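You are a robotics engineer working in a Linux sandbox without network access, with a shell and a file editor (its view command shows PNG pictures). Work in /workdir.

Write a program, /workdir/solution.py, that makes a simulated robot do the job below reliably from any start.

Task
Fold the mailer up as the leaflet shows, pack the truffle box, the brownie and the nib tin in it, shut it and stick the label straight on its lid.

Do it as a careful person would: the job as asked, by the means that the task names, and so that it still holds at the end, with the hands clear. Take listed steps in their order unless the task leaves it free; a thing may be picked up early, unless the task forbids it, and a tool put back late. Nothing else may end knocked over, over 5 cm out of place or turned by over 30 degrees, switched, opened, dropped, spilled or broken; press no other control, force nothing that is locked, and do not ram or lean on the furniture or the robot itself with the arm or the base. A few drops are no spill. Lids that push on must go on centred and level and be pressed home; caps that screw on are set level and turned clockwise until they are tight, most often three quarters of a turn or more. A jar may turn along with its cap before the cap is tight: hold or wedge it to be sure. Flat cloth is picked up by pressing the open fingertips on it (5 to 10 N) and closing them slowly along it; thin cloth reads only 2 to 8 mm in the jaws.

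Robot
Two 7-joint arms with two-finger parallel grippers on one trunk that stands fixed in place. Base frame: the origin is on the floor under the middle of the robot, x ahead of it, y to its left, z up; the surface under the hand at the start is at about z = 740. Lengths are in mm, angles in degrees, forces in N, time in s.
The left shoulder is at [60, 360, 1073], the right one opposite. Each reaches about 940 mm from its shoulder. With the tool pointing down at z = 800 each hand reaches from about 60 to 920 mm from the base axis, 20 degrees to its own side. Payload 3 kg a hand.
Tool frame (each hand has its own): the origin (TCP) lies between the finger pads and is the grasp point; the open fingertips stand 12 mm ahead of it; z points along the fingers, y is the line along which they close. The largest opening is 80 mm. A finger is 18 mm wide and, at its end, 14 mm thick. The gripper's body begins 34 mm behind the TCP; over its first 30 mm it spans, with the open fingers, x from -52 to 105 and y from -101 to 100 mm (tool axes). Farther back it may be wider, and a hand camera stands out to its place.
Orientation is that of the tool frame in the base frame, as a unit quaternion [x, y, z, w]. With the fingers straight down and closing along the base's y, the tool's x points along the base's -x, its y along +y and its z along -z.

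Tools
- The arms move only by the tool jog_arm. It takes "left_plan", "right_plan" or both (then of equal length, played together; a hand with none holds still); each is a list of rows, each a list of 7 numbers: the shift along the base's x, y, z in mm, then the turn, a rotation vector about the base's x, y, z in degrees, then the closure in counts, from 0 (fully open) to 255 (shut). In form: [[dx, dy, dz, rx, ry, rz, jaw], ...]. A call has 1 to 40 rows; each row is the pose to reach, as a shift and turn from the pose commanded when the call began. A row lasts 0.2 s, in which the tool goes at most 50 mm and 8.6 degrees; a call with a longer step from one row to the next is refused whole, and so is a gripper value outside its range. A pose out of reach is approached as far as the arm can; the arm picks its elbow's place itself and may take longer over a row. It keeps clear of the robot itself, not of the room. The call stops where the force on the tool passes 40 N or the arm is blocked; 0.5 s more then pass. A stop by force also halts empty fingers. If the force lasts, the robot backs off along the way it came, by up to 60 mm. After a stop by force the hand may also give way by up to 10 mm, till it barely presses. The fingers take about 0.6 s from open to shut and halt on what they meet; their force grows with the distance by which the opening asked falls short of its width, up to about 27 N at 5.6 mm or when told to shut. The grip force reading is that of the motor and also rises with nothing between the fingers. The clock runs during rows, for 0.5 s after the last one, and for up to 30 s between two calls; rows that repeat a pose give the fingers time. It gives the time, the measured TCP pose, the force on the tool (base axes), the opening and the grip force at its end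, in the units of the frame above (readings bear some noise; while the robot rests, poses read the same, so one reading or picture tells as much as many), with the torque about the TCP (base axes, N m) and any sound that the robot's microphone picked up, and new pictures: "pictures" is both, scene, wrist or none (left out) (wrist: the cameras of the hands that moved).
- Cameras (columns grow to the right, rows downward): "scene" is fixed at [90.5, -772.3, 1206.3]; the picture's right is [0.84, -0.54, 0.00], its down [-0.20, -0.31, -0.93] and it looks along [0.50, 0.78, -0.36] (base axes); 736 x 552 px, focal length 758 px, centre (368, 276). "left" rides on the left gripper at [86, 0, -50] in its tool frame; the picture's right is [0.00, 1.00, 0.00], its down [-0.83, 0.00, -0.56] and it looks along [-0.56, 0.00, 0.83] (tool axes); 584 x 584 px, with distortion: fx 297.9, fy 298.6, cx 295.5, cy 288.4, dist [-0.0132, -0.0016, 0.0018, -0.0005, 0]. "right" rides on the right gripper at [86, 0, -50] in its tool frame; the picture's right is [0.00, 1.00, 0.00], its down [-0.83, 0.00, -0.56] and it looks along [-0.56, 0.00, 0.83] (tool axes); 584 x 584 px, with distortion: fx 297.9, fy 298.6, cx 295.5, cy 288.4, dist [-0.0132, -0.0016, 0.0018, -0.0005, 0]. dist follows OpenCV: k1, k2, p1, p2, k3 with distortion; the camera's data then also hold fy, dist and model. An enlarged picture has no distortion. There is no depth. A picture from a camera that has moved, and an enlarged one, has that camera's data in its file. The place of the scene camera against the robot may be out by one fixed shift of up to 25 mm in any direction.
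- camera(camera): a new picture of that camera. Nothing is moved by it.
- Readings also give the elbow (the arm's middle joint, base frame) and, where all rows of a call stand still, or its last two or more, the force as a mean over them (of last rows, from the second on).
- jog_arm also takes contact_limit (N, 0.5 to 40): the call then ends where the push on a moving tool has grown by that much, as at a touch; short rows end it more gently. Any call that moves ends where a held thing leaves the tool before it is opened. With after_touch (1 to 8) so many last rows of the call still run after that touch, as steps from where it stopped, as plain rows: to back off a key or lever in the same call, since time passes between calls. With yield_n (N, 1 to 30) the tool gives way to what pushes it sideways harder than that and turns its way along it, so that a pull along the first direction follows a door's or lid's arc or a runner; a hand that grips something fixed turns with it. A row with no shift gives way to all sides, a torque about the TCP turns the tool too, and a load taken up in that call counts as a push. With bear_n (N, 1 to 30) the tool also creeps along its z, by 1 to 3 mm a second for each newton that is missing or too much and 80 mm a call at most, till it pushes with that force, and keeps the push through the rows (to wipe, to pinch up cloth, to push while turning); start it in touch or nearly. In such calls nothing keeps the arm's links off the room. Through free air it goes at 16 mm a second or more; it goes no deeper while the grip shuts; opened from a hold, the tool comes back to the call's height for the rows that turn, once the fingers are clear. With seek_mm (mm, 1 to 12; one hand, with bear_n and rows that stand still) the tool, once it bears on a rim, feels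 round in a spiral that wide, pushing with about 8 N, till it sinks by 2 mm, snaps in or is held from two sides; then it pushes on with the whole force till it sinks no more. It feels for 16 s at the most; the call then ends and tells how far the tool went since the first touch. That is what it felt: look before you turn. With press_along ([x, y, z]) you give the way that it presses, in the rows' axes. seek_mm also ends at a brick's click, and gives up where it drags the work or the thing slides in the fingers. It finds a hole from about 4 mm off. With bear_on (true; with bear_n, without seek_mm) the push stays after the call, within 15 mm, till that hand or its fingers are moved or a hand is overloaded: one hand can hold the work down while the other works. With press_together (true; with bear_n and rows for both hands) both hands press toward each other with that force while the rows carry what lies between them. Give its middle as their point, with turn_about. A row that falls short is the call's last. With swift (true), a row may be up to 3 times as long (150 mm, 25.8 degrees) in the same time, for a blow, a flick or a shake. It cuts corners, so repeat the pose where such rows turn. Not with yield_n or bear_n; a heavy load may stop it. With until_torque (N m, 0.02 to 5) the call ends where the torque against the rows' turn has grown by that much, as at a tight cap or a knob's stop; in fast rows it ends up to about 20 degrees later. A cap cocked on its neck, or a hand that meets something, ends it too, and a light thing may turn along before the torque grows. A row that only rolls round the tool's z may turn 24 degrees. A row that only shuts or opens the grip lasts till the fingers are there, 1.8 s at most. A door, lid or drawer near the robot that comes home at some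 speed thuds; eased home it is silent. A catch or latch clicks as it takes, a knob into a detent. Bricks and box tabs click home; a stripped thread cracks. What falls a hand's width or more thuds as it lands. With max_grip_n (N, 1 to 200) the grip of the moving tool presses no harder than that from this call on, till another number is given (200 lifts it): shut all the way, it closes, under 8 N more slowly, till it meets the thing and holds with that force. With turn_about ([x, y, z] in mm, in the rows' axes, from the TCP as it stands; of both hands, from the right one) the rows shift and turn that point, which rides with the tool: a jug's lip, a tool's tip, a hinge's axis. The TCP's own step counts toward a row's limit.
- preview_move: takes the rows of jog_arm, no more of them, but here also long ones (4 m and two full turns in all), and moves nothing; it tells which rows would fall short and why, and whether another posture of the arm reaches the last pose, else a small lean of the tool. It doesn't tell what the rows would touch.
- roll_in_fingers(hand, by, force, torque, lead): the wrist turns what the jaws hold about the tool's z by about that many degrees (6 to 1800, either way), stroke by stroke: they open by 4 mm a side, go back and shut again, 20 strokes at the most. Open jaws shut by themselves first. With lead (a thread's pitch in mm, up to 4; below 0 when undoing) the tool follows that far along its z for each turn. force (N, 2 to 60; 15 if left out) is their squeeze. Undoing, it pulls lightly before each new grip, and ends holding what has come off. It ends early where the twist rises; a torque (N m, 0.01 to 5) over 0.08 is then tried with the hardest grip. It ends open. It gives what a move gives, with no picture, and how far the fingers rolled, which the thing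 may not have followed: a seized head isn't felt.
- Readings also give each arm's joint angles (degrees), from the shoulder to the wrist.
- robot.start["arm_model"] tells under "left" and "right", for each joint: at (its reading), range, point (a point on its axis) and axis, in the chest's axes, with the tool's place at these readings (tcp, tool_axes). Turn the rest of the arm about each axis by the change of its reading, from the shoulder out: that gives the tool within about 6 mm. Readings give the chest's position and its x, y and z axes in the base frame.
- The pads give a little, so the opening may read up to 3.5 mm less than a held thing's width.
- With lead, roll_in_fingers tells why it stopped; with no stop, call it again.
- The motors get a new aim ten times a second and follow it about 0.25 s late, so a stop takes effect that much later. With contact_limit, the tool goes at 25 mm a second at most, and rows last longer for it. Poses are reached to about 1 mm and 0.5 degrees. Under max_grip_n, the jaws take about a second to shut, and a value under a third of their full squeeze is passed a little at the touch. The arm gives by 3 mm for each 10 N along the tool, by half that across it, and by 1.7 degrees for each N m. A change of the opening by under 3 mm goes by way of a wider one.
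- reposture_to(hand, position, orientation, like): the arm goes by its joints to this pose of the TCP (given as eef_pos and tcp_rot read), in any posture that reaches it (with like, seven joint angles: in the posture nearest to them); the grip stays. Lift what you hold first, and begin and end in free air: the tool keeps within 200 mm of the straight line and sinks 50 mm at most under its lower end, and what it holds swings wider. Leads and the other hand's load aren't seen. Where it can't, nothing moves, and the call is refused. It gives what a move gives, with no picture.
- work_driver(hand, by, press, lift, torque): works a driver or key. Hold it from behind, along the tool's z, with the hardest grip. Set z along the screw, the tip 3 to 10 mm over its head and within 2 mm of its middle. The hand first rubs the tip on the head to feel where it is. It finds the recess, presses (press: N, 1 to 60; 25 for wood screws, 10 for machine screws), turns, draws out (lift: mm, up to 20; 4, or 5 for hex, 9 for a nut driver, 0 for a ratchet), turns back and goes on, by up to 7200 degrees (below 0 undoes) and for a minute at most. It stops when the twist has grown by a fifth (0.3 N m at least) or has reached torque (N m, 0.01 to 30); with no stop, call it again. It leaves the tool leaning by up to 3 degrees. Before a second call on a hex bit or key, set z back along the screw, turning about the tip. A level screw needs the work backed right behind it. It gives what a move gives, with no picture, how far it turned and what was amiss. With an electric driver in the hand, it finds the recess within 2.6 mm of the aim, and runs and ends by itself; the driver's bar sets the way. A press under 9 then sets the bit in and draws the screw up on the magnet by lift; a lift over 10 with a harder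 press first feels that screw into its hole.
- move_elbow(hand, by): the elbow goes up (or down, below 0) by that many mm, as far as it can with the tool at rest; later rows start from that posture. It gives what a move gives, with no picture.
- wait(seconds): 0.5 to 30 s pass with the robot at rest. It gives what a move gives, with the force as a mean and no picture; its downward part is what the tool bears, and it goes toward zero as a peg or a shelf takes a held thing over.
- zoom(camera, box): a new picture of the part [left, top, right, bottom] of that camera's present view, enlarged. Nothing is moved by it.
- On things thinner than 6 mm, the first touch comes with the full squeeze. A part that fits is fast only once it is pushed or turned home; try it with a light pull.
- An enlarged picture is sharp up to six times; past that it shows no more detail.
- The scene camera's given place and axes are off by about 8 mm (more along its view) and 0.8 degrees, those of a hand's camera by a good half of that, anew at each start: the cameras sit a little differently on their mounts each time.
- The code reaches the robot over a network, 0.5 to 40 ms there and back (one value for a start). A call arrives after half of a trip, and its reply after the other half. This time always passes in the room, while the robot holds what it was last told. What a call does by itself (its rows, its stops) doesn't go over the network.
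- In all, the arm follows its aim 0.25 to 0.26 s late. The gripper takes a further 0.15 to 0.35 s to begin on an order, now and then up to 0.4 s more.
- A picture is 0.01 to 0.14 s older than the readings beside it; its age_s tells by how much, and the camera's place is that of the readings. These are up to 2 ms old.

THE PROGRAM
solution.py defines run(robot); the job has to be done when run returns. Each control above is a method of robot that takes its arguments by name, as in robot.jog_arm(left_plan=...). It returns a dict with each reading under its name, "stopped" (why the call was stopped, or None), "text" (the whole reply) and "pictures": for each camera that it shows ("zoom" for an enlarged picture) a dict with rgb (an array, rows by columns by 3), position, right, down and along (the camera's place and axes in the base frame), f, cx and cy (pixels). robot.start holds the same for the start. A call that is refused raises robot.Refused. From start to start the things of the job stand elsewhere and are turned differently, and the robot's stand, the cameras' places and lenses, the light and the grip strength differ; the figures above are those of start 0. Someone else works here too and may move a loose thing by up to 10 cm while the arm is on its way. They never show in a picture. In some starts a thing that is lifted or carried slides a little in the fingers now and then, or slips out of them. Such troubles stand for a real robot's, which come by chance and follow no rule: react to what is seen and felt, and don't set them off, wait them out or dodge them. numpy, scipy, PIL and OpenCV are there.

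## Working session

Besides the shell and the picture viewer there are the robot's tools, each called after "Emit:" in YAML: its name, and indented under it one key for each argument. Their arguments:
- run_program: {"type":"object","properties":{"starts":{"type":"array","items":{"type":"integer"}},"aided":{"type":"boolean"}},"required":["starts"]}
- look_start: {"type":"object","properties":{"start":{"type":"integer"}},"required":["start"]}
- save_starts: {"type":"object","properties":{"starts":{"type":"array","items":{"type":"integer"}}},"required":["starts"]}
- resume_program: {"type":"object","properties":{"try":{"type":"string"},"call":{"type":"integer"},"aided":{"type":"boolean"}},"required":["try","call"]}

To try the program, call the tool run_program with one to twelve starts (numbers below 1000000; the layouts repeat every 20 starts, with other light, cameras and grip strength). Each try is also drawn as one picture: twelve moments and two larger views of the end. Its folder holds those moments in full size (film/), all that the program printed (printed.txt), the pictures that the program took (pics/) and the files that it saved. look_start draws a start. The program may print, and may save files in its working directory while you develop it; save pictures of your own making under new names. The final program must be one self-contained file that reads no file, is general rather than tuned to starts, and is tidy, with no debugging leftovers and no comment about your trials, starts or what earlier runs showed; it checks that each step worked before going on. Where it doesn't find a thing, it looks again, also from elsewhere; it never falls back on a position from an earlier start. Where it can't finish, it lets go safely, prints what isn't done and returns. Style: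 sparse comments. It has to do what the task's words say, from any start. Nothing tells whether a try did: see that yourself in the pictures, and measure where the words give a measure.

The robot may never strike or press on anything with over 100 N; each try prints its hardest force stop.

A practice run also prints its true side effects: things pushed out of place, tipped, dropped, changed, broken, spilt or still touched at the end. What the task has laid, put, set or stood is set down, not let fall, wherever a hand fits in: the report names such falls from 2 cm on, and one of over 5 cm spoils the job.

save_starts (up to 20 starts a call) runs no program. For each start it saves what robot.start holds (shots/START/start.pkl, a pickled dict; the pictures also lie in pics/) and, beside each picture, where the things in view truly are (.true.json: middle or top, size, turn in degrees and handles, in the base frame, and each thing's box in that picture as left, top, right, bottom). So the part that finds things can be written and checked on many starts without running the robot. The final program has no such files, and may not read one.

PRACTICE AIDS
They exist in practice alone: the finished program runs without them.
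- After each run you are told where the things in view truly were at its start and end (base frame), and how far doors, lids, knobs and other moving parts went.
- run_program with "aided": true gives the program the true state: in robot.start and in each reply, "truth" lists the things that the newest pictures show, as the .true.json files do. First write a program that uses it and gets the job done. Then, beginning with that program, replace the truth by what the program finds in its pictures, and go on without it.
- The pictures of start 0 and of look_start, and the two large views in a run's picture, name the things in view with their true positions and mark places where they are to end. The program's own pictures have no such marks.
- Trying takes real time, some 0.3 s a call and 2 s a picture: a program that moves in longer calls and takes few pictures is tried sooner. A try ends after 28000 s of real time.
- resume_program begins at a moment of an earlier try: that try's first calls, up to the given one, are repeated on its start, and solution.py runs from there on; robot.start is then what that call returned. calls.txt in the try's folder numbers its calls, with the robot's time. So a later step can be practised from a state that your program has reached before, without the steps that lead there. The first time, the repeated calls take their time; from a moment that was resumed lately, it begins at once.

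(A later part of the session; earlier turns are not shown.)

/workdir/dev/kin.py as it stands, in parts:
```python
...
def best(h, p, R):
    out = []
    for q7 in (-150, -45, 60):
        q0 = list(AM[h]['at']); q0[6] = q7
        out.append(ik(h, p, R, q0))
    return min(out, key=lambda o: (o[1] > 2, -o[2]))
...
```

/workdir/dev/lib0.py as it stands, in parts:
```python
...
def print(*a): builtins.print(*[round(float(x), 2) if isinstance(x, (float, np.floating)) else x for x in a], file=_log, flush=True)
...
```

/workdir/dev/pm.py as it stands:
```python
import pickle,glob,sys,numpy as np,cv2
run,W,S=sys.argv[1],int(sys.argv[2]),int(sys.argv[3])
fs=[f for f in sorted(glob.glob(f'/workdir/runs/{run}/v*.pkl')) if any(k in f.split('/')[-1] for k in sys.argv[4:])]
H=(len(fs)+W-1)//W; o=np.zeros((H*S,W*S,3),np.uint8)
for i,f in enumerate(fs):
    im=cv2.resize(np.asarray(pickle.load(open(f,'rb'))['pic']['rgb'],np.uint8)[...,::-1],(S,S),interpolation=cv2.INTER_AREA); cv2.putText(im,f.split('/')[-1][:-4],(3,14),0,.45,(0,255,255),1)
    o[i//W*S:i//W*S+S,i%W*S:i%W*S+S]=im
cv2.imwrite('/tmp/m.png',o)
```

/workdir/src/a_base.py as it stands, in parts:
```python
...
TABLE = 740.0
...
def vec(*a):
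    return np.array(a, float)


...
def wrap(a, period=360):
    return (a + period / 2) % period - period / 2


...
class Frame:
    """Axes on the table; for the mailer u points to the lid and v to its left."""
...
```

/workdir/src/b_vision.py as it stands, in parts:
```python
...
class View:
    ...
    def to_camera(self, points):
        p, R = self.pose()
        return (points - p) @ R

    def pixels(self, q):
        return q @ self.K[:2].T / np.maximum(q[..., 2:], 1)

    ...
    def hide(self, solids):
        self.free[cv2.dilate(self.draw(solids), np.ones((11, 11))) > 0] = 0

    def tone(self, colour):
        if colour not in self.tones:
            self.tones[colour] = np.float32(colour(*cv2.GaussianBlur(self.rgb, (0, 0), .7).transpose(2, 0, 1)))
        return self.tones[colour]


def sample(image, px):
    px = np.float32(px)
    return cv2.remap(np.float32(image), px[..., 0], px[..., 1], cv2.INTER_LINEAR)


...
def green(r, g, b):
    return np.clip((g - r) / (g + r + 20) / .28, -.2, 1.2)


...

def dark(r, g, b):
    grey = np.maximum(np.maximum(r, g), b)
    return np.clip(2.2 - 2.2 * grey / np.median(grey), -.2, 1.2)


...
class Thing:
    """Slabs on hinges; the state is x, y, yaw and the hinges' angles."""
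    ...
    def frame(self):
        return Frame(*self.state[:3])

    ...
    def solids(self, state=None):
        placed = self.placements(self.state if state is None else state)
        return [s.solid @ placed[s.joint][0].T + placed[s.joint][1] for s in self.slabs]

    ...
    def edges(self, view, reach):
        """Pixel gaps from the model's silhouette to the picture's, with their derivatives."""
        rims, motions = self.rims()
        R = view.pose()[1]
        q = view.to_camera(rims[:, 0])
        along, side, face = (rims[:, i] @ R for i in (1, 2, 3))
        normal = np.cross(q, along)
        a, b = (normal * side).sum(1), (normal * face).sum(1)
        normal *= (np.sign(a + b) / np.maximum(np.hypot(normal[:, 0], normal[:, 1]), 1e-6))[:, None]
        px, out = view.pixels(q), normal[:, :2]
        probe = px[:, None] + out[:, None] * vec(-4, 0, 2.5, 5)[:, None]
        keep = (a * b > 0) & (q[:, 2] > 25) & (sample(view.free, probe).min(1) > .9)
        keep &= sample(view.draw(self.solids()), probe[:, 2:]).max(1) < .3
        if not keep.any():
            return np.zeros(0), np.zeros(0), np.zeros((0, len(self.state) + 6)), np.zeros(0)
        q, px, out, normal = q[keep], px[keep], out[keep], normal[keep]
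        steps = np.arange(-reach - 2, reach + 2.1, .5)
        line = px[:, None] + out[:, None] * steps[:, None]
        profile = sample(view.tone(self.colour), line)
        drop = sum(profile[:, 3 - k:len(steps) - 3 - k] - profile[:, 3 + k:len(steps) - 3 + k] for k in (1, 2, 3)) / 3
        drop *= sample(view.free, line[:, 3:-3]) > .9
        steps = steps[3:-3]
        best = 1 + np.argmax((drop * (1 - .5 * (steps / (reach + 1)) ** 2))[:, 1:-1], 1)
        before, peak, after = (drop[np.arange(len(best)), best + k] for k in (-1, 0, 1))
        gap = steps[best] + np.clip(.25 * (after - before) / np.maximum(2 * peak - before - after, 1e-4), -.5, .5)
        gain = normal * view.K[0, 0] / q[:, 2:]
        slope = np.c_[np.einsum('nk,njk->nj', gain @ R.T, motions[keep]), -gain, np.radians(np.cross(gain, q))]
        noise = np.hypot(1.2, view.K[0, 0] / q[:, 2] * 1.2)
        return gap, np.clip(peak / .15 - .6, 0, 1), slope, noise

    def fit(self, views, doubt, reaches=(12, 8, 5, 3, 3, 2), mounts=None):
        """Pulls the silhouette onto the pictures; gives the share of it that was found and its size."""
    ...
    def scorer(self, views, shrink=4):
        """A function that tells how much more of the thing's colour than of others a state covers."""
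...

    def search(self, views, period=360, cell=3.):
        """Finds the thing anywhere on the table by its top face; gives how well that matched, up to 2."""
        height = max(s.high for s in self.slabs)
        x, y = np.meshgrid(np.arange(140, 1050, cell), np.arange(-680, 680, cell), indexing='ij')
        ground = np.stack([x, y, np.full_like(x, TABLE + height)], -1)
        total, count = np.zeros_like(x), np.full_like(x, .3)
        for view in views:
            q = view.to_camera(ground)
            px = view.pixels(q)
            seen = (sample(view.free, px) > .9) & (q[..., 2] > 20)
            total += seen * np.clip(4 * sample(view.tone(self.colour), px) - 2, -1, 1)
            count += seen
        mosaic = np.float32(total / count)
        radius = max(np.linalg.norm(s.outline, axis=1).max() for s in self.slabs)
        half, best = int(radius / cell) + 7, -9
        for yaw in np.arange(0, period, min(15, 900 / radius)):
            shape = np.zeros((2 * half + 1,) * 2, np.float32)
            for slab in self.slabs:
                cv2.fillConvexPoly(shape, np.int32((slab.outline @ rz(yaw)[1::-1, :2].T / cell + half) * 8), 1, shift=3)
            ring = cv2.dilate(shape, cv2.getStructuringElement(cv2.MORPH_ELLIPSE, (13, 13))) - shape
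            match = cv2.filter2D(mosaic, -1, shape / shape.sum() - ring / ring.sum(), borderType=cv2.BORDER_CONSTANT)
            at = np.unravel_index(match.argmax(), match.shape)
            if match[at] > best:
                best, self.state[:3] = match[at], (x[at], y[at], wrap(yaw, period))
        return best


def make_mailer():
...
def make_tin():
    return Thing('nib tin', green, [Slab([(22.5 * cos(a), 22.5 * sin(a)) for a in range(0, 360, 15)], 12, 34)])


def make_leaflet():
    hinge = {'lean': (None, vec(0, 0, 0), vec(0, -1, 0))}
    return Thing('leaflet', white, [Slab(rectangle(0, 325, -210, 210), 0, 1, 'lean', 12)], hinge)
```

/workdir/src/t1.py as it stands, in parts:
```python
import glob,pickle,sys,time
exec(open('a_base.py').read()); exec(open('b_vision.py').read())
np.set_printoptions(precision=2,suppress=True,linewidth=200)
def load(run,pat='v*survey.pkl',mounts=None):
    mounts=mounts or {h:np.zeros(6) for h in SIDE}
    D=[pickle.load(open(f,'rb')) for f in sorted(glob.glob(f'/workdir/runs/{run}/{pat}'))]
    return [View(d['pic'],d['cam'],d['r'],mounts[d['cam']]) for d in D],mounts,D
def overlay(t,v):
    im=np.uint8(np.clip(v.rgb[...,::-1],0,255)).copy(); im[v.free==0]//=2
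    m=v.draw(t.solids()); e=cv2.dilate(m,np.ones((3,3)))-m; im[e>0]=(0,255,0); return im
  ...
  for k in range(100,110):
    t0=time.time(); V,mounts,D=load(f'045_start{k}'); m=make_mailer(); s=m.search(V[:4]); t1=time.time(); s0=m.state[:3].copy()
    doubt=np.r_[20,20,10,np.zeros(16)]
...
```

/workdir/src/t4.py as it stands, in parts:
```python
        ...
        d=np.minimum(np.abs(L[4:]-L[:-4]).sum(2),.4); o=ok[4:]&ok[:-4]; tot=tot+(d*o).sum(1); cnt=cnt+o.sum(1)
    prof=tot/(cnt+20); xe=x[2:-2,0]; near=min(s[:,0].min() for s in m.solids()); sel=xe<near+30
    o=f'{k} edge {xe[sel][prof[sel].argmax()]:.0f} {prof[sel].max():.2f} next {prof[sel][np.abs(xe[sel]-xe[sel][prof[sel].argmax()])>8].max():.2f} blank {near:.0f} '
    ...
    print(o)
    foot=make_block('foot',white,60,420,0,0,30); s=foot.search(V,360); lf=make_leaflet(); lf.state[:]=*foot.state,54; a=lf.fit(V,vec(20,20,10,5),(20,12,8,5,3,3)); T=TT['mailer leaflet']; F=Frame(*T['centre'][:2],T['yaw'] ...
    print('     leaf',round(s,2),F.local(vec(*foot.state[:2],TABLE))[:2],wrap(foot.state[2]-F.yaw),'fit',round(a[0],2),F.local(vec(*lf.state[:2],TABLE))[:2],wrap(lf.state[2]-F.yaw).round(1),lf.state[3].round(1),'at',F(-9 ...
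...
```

```bash
cd /workdir/src; python3 - <<'E'
s=open('t4.py').read()
s=s.replace("T=TT['mailer leaflet']; F=Frame(*T['centre'][:2],T['yaw']+90)","T=TT.get('mailer leaflet',dict(centre=lf.frame(93,0,0),yaw=lf.state[2]-90)); F=Frame(*T['centre'][:2],T['yaw']+90)")
s=s.replace("sel=xe<near+30","sel=(xe<near+30)&(xe>near-70)").replace("*foot.state,54","*foot.state,57.5")
open('t4.py','w').write(s)
E
python3 t4.py
```

```text
100 edge 231 0.27 next 0.22 blank 247  |tru 1.20 0.94 [-0.6  0.3 -0.1] |bro 1.04 0.83 [-0.4  0.1 -0.8] |nib 0.46 0.62 [3.1 0.7 5. ] |sma 1.09 0.87 [-0.6  0.3 -0. ] |lab 1.56 1.00 [-1.4  1.4 -0. ]
     leaf 0.49 [-93.54  -4.49] 0.12081718444824219 fit 0.96 [-93.34  -0.73] 0.1 62.5 at [ 701.23 -153.7 ] 4.0
101 edge 163 0.38 next 0.26 blank 224  |tru 0.89 1.00 [-1.5  1.3  0.5] |bro 1.08 0.78 [-0.4  0.6  0.7] |nib 0.92 0.42 [-1.6  0.9 -6. ] |sma 1.27 0.76 [ 0.3  1.5 -0.1] |lab 1.33 1.00 [-0.6  1.8 -0.5]
     leaf 0.57 [-97.63  -0.85] -1.1183225944150763 fit 0.19 [-93.  -0.] 0.0 60.7 at [786.56 -24.14] -169.32408692096578
102 edge 201 0.21 next 0.14 blank 234  |tru 1.21 0.99 [-2.  -1.4 -0.5] |bro 0.91 0.71 [-1.5 -0.5  0.3] |nib 0.85 0.50 [-2.8 -0.7  1. ] |sma 1.34 0.65 [-1.  -1.4 -0.1] |lab 1.53 1.00 [-2.3  1.2 -0.1]
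     leaf 0.39 [-31.98  -8.68] 178.95350456237793 fit 0.21 [-78.42  -1.55] -176.3 61.2 at [ 753.46 -129.33] -10.0
103 edge 282 0.28 next 0.08 blank 320  |tru 1.13 0.99 [ 0.3 -1.9 -0.1] |bro 1.11 0.76 [ 0.9 -1.9  0.1] |nib 0.77 0.45 [-1.  -3.9  7. ] |sma 1.35 0.64 [ 0.2 -1.  -0. ] |lab 1.41 0.99 [ 0.6  1.  -0. ]
     leaf 0.43 [100.16 117.58] -122.99260330200195 fit 0.66 [107.07 156.18] -104.1 65.9 at [788.06 -69.35] 2.0
104 edge 332 0.32 next 0.07 blank 360  |tru 1.15 0.95 [ 1.8 -0.5 -0.3] |bro 1.00 0.93 [ 1.1 -0.  -0.4] |nib 0.88 0.56 [ 0.8  0.3 -3. ] |sma 1.28 0.79 [ 1.2  0.6 -0.2] |lab 1.55 0.94 [-0.   1.4 -0.3]
     leaf 0.51 [-91.78  17.  ] 0.014936576590116601 fit 0.74 [-93.  -0.] 0.0 57.6 at [812.01  40.74] 4.105880607858111
105 edge 230 0.27 next 0.14 blank 279  |tru 1.15 0.98 [-1.5 -1.7  0.2] |bro 1.35 0.79 [-0.9 -1.2  0. ] |nib 0.74 0.46 [-0.7 -3.   1. ] |sma 1.07 0.70 [-1.2 -0.6  0.2] |lab 1.48 0.94 [0.2 0.7 0.1]
     leaf 0.37 [-70.73  -0.  ] 1.1994235416996162 fit 0.1 [-93.  -0.] 0.0 57.5 at [165.27 -85.95] -179.88346742597696
106 edge 332 0.28 next 0.10 blank 322  |tru 1.38 0.99 [ 0.7 -1.7  0.1] |bro 0.98 0.88 [ 1.4 -1.7  0.3] |nib 0.81 0.54 [-2.3 -3.   3. ] |sma 1.16 0.87 [ 0.6 -2.1 -0.5] |lab 1.39 0.98 [0.1 0.4 0.2]
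     leaf 0.51 [-89.71  -6.62] -1.2099455106580024 fit 0.78 [-93.  -0.] 0.0 57.4 at [819.31 149.83] -12.641410995689654
107 edge 382 0.27 next 0.14 blank 388  |tru 1.21 0.83 [ 0.3 -1.3  1.2] |bro 0.76 0.97 [ 0.3 -0.7  0.5] |nib 0.79 0.47 [-0.2 -1.6  3. ] |sma 1.37 0.88 [-0.1 -1.   0.3] |lab 0.74 1.00 [ 0.9  1.8 -0. ]
     leaf 0.48 [-90.07 -17.28] 14.097446279061842 fit 0.26 [-93.  -0.] 0.0 58.1 at [962.26 -49.97] -188.66067297889094Traceback (most recent call last):
  File "/workdir/src/t4.py", line 16, in <module>
    s=t.search(V,per); a=t.fit(V,vec(10,10,10 if per>15 else 0)); T=TT[t.name]; e=t.state-vec(*T['centre'][:2],T['yaw']+90); e[2]=wrap(e[2],per)
                                                                    ~~^^^^^^^^
KeyError: 'small beech board'
```

View /tmp/m.png

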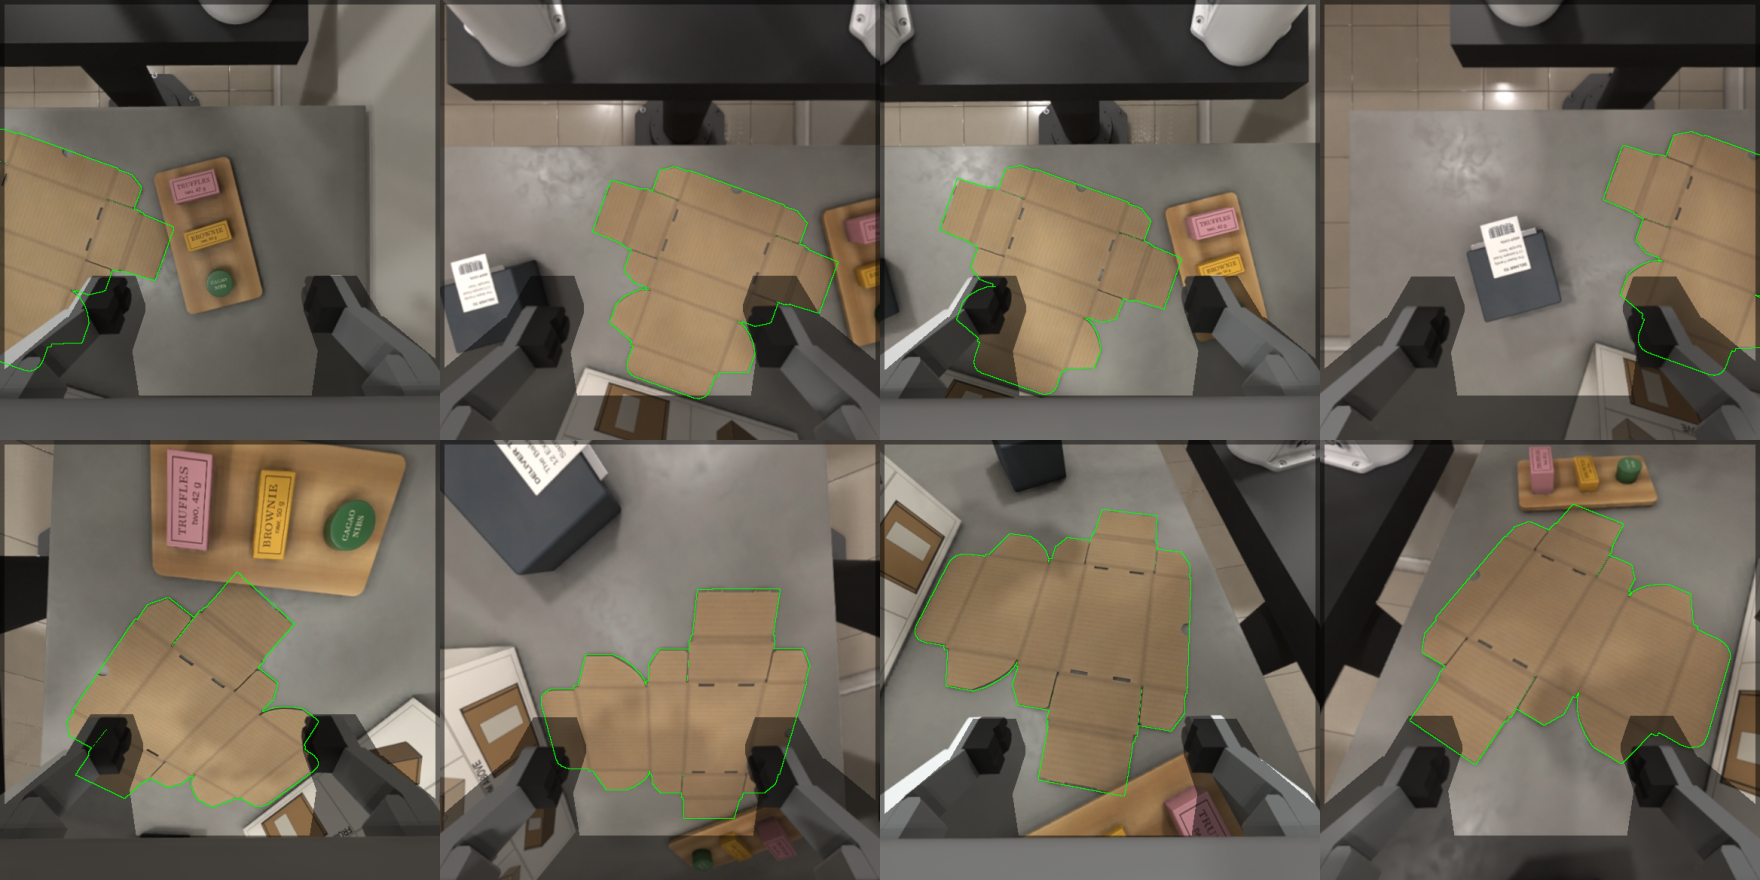

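```bash
cd /workdir/src; python3 - <<'E'
s=open('b_vision.py').read()
s=s.replace("return np.clip((g - r) / (g + r + 20) / .28, -.2, 1.2)","return np.clip(((g - r) / (g + r + 20) + .1) / .32, -.4, 1.4)")
s=s.replace('''def dark(''','''def paper(r, g, b):
    grey = np.minimum(np.minimum(r, g), b)
    table = np.median(grey[grey > 60])
    return np.clip(.25 + (grey - table) / max(min(255, 1.55 * table) - table, 20), -.2, 1.2)


def dark(''')
s=s.replace("Thing('leaflet', white,","Thing('leaflet', paper,")
s=s.replace('''    def search(self''','''    def scan(self, score, **spans):
        """Tries every mix of the given changes of the state and keeps the best."""
        changes = np.zeros((np.prod([len(s) for s in spans.values()]), len(self.state)))
        for key, grid in zip(spans, np.meshgrid(*spans.values())):
            changes[:, self.index[key]] = grid.ravel()
        self.state = max(self.state + changes[np.argsort(np.abs(changes).sum(1))], key=score).copy()

    def search(self''')
s+='''

def steps(reach, step):
    n = int(reach / step + .5)
    return step * np.arange(-n, n + 1)


def table_edge(views, nearest):
    """The x of the table's front edge, which lies about where the blank comes nearest to the robot."""
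    x, y = np.meshgrid(np.arange(nearest - 100, nearest + 40), steps(450, 10), indexing='ij')
    total, count = 0, 20
    for view in views:
        q = view.to_camera(np.stack([x, y, np.full_like(x, TABLE)], -1))
        px = view.pixels(q)
        seen = (sample(view.free, px) > .9) & (q[..., 2] > 20)
        seen, shade = seen[4:] & seen[:-4], np.log(sample(view.rgb, px) + 20)
        total = total + (np.minimum(np.abs(shade[4:] - shade[:-4]).sum(2), .4) * seen).sum(1)
        count = count + seen.sum(1)
    strong = x[2:-2, 0][total / count > np.median((total / count)[-25:]) + .11]
    return strong.max() - 2 if len(strong) else nearest
'''
s=s.replace("        steps = np.arange(-reach - 2, reach + 2.1, .5)","        offsets = steps(reach + 2, .5)").replace("out[:, None] * steps[:, None]","out[:, None] * offsets[:, None]").replace("drop = sum(profile[:, 3 - k:len(steps) - 3 - k] - profile[:, 3 + k:len(steps) - 3 + k] for k in (1, 2, 3)) / 3","n = len(offsets) - 3\n        drop = sum(profile[:, 3 - k:n - k] - profile[:, 3 + k:n + k] for k in (1, 2, 3)) / 3").replace("steps = steps[3:-3]","offsets = offsets[3:-3]").replace("(steps / (reach + 1))","(offsets / (reach + 1))").replace("gap = steps[best]","gap = offsets[best]")
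open('b_vision.py','w').write(s)
E
cat > t4.py <<'E'
from t1 import *
ims=[]
for k in range(100,110):
    V,mounts,D=load(f'045_start{k}'); m=make_mailer(); TT=D[-1]['truth']; T=TT['mailer']; m.state[:3]=vec(*T['centre'][:2],wrap(T['yaw']+90))
    m.fit(V,np.r_[20,20,10,np.zeros(16)],(12,8,6,4,3,3,2,2,2),mounts); V,_,_=load(f'045_start{k}',mounts=mounts)
    for v in V: v.hide(m.solids())
    e=table_edge(V,min(s[:,0].min() for s in m.solids())); t=make_tin(); s=t.search(V,15); a=t.fit(V,vec(10,10,0)); T=TT['nib tin']
    t0=time.time(); lf=make_leaflet(); lf.state[:]=e+490,0,0,57.5; sc=lf.scorer(V,8)
    lf.scan(sc,x=steps(120,30),y=steps(200,50),yaw=steps(20,10)); lf.scan(sc,x=steps(24,8),y=steps(45,15),yaw=steps(8,4)); s0=lf.state.copy(); b=lf.fit(V,vec(20,20,10,1),(20,12,8,5,3,3))
    print(k,'edge',round(e),'tin',round(s,2),round(a[0],2),t.state[:2]-T['centre'][:2],'leaf',s0[:3].round(),lf.state.round(),round(b[0],2),b[1],round(time.time()-t0,1))
    ims+=[cv2.resize(np.hstack([overlay(lf,V[j]),np.uint8(np.clip(V[j].tone(paper),0,1)*255)[...,None].repeat(3,2)]),(480,240),interpolation=cv2.INTER_AREA) for j in (1,6)]
cv2.imwrite('/tmp/m.png',np.vstack([np.hstack(ims[i:i+4]) for i in range(0,20,4)]))
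E
python3 t4.py
```

```text
100 edge 232 tin 0.83 0.69 [2.45 0.72] leaf [ 776. -150.   24.] [ 771. -142.   25.   57.] 0.22 73 0.9
101 edge 231 tin 1.31 0.51 [-1.36  1.17] leaf [743. -50.  10.] [729. -40.   9.  58.] 0.88 86 1.1
102 edge 203 tin 1.28 0.5 [-2.73 -0.56] leaf [791.  50.  -8.] [789.  39. -11.  58.] 0.77 26 1.0
103 edge 283 tin 1.35 0.49 [-0.69 -2.62] leaf [803. -85.   4.] [793. -73.   2.  58.] 0.92 83 1.0
104 edge 333 tin 1.41 0.72 [1.33 0.9 ] leaf [823. -35.   4.] [821. -46.   4.  58.] 0.88 110 1.3
105 edge 231 tin 1.35 0.55 [-0.21 -0.95] leaf [833. 100. -20.] [814.  91. -19.  57.] 0.88 16 1.0
106 edge 332 tin 1.28 0.54 [-1.91 -2.84] leaf [ 852. -180.   20.] [ 835. -181.   15.   58.] 0.13 53 0.8
107 edge 382 tin 1.33 0.56 [ 0.09 -1.34] leaf [902. -35.   6.] [899. -41.   6.  58.] 0.7 47 0.9
108 edge 333 tin 1.4 0.5 [1.24 1.14] leaf [815. 245. -28.] [815. 245. -28.  58.] 0.0 82 1.3
109 edge 282 tin 1.35 0.43 [-1.08 -0.62] leaf [772. -35. -16.] [766. -35. -17.  58.] 0.75 101 0.9
```

View /tmp/m.png

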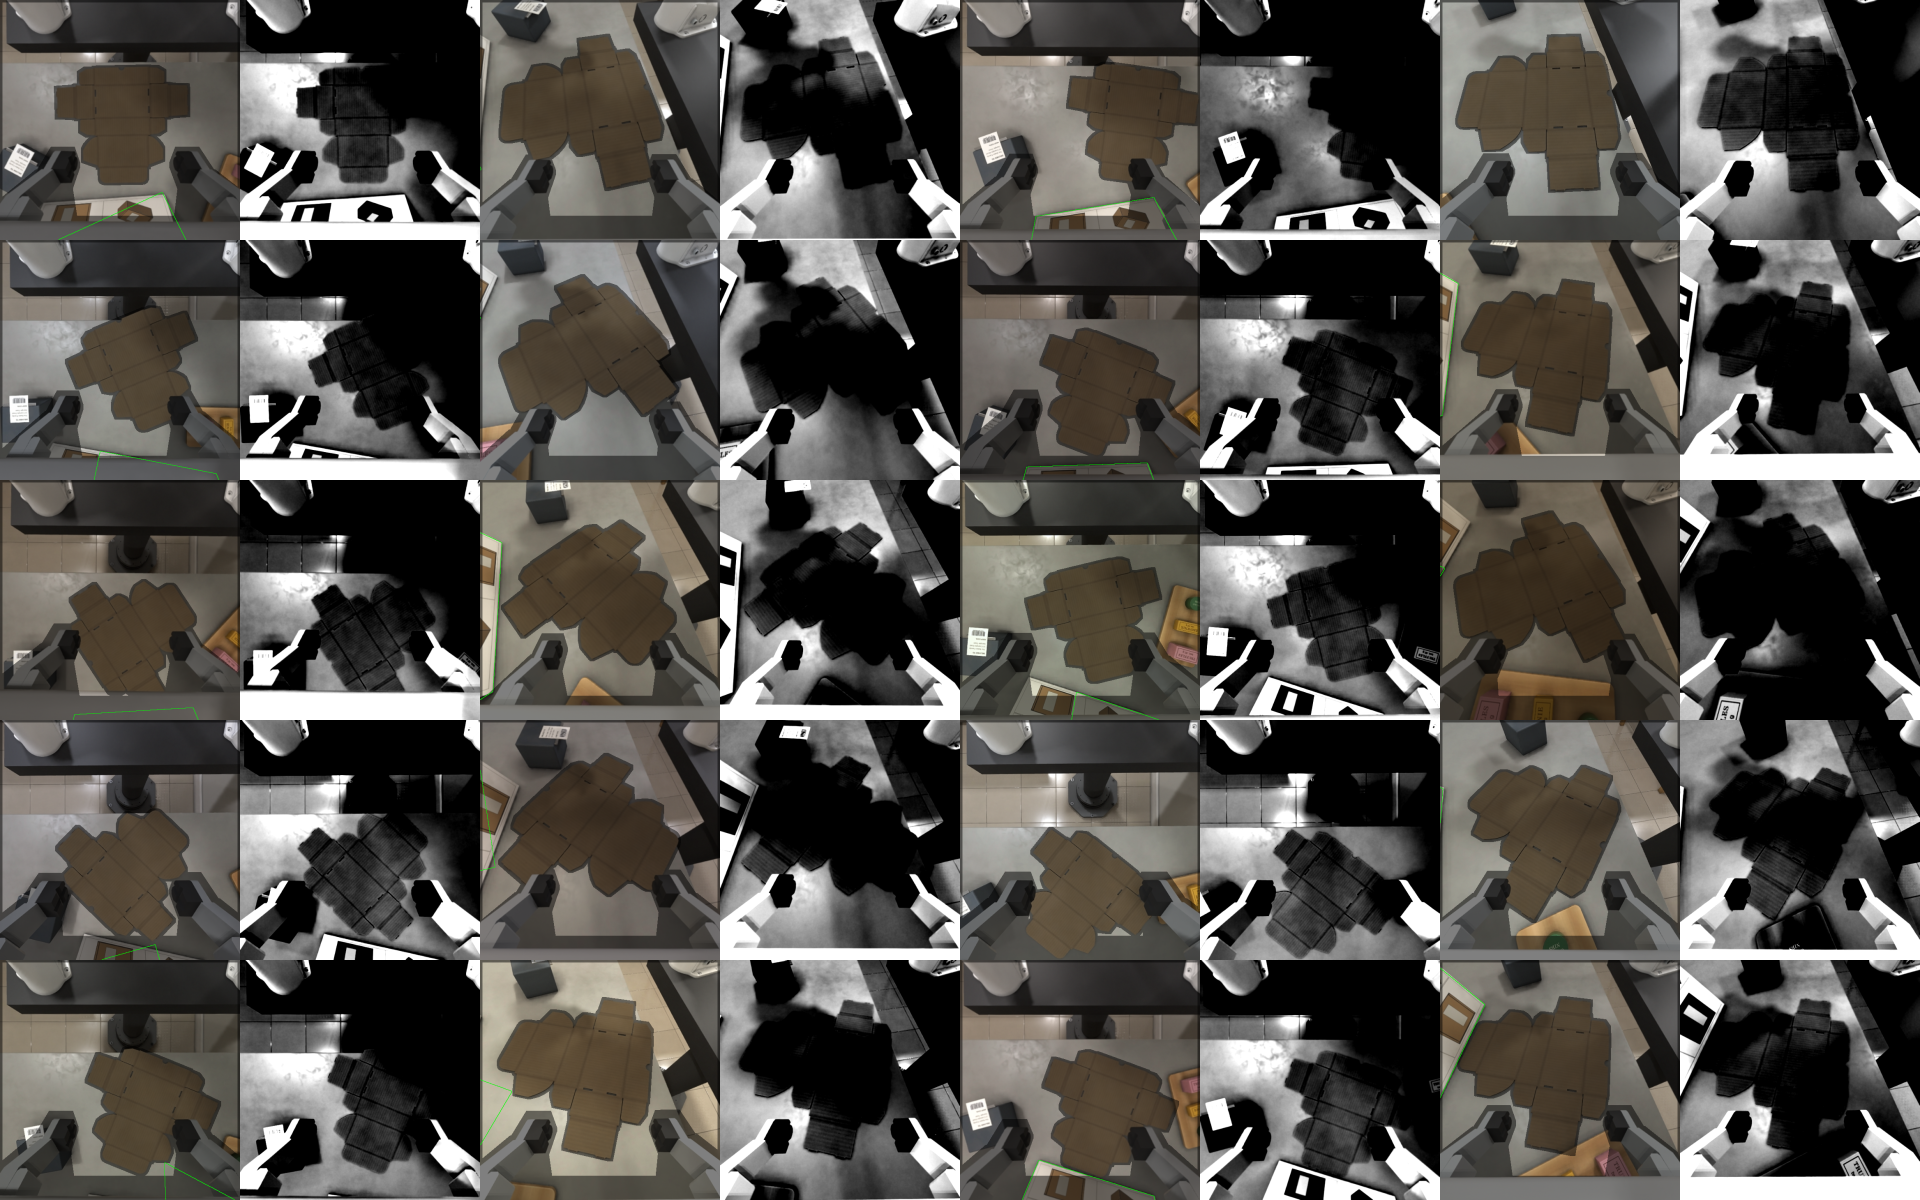

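```bash
cd /workdir; python3 dev/pm.py 044_start59 5 340 label feeder; cp /tmp/m.png /tmp/m1.png; python3 dev/pm.py 043_start59 5 340 tuck side close entered shut; python3 -c "
import cv2,numpy as np
a=cv2.imread('/tmp/m1.png');b=cv2.imread('/tmp/m.png');cv2.imwrite('/tmp/m.png',np.vstack([a[:680],b[:680]]))"; sed 's/ el=[-0-9]*//g; s/  */ /g' runs/044_start59/log.txt | cut -c1-200 | tail -22
```

```text
 bWal=91.2 fWal=88.7 lbEar=90.3 lInnWal=90.4 lWalTop=88.9 Lid=91.1 rInnWal=91.4 rLidWin=94.1 rWalTop=87.9 TucFla=88.4 [478 7 741 -1 0]
 [6] around t=424.8 r e=[ 0.7 -0.4 -0.2] F=[ 0.2 0.2 -0.1] w=26.0 rOutWal=89.5 [471 31 741 -5 0]
 !![7] short right [ 685.7 -394.3 816. ] [ 1.1 0. 12.1] [ 1.2 -0.9 0.2] [-8.7 1.5 25.9] [0.6, 48.1, -21.4, 92.1, 67.0, 84.2, -54.9]
 [7] shut t=426.7 r e=[ 1.1 0. 12.1] F=[-8.7 1.5 25.9] w=0.5
{'name': 'label', 'centre': [614.0, -382.0, 863.0], 'size': [56.0, 80.0, 0.0], 'yaw': -73.0, 'tilt': 41, 'foot_top_z': [839.0, 887.0]}
 [12] over [ 2. -11.9 95. ] yaw 3.0 tilt 41 [811.0, 859.0] t=439.6 l e=[-1.3 0.6 -2.8] F=[-0.7 0. 0.1] w=0.1 r e=[1. 0.7 1.7] F=[0. 0.6 0.2] w=0.0 lLidWin=93.1 lOutWal=89.5
 [14] touch [ 1.9 -9.9 84. ] yaw 1.0 tilt 30 [803.0, 844.0] t=443.2 l e=[ 0.4 0.8 -1.4] F=[ 0. -0.6 -0.2] w=0.1 r e=[0.5 0.8 0.5] F=[-0.8 -0.1 0.1] w=0.0
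 [16] finger [ 0. -12. 83.] yaw 1.0 tilt 47 [802.0, 844.0] t=444.7 l e=[-0.1 0.3 -0.4] F=[-0.6 0.8 1.5] w=0.1 r e=[0.7 0.6 0.3] F=[ 1.7 -0.3 -1.1] w=0.0
 [18] open [ 1.6 -17.9 77. ] yaw -3.0 tilt 21 [802.0, 832.0] t=446.4 l e=[ 0.7 -0.4 2. ] F=[-0.9 0.4 10.2] w=0.1 r e=[ 0.4 -0.4 0.5] F=[ 0.2 0.3 -0.3] w=38.1
 [20] pressed [ 1.6 -17.9 77. ] yaw -3.0 tilt 20 [802.0, 832.0] t=448.0 l e=[0. 0. 3.4] F=[-0.6 -0.7 8. ] w=0.1 r e=[ 0.4 -0.3 0.4] F=[-0.2 0.1 -0.9] w=38.1
 [22] out [ -2.4 -18.3 62. ] yaw -3.0 tilt 1 [801.0, 804.0] t=450.3 l e=[0. 0. 3.4] F=[-0.9 0. 7.4] w=0.1 r e=[0.7 0.3 0.1] F=[-0.7 -0.4 0.6] w=38.1
 [24] away [ -2.4 -18.3 62. ] yaw -3.0 tilt 2 [800.0, 804.0] t=453.6 l e=[ 0.1 -0.1 3.3] F=[-1.4 0.2 9.9] w=0.1 r e=[ 0.1 -1. -0.2] F=[ 0. 0.7 -0.3] w=38.1
=== label down 24
 [26] free [ -2.4 -18.3 62. ] yaw -3.0 tilt 2 [800.0, 804.0] t=454.9 l e=[0. 0. 0.] F=[-0.7 -0.3 -1.3] w=0.1 r e=[ 0.1 -0.3 -0.3] F=[ 0.3 -0.6 0.3] w=38.1
 !![29] stopped in row 11 (left hand): the force on the tool passed its limit at 40 N (the readings are
 [29] dab t=462.2 l e=[0. 0. 0.] F=[ 0.3 -0.8 1.5] w=3.6 lfEar=89.5 rfEar=89.5
 !![30] stopped in row 17 (left hand): the force on the tool passed its limit at 40 N (the readings are
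 [30] dab t=466.0 l e=[0. 0. 0.] F=[-1. 0.3 0.8] w=0.0 bWal=88.9 Lid=93.5 TucFla=85.8 [473 32 741 -4 0]
 [32] end [ 2.4 -15.9 62. ] yaw -2.0 tilt 2 [800.0, 804.0] t=467.6 l e=[-0.1 -0.9 -0.3] F=[-0.2 -1. 0.6] w=79.9 r e=[ 0.1 0.3 -0.3] F=[-0.5 1. 0.5] w=38.1
```

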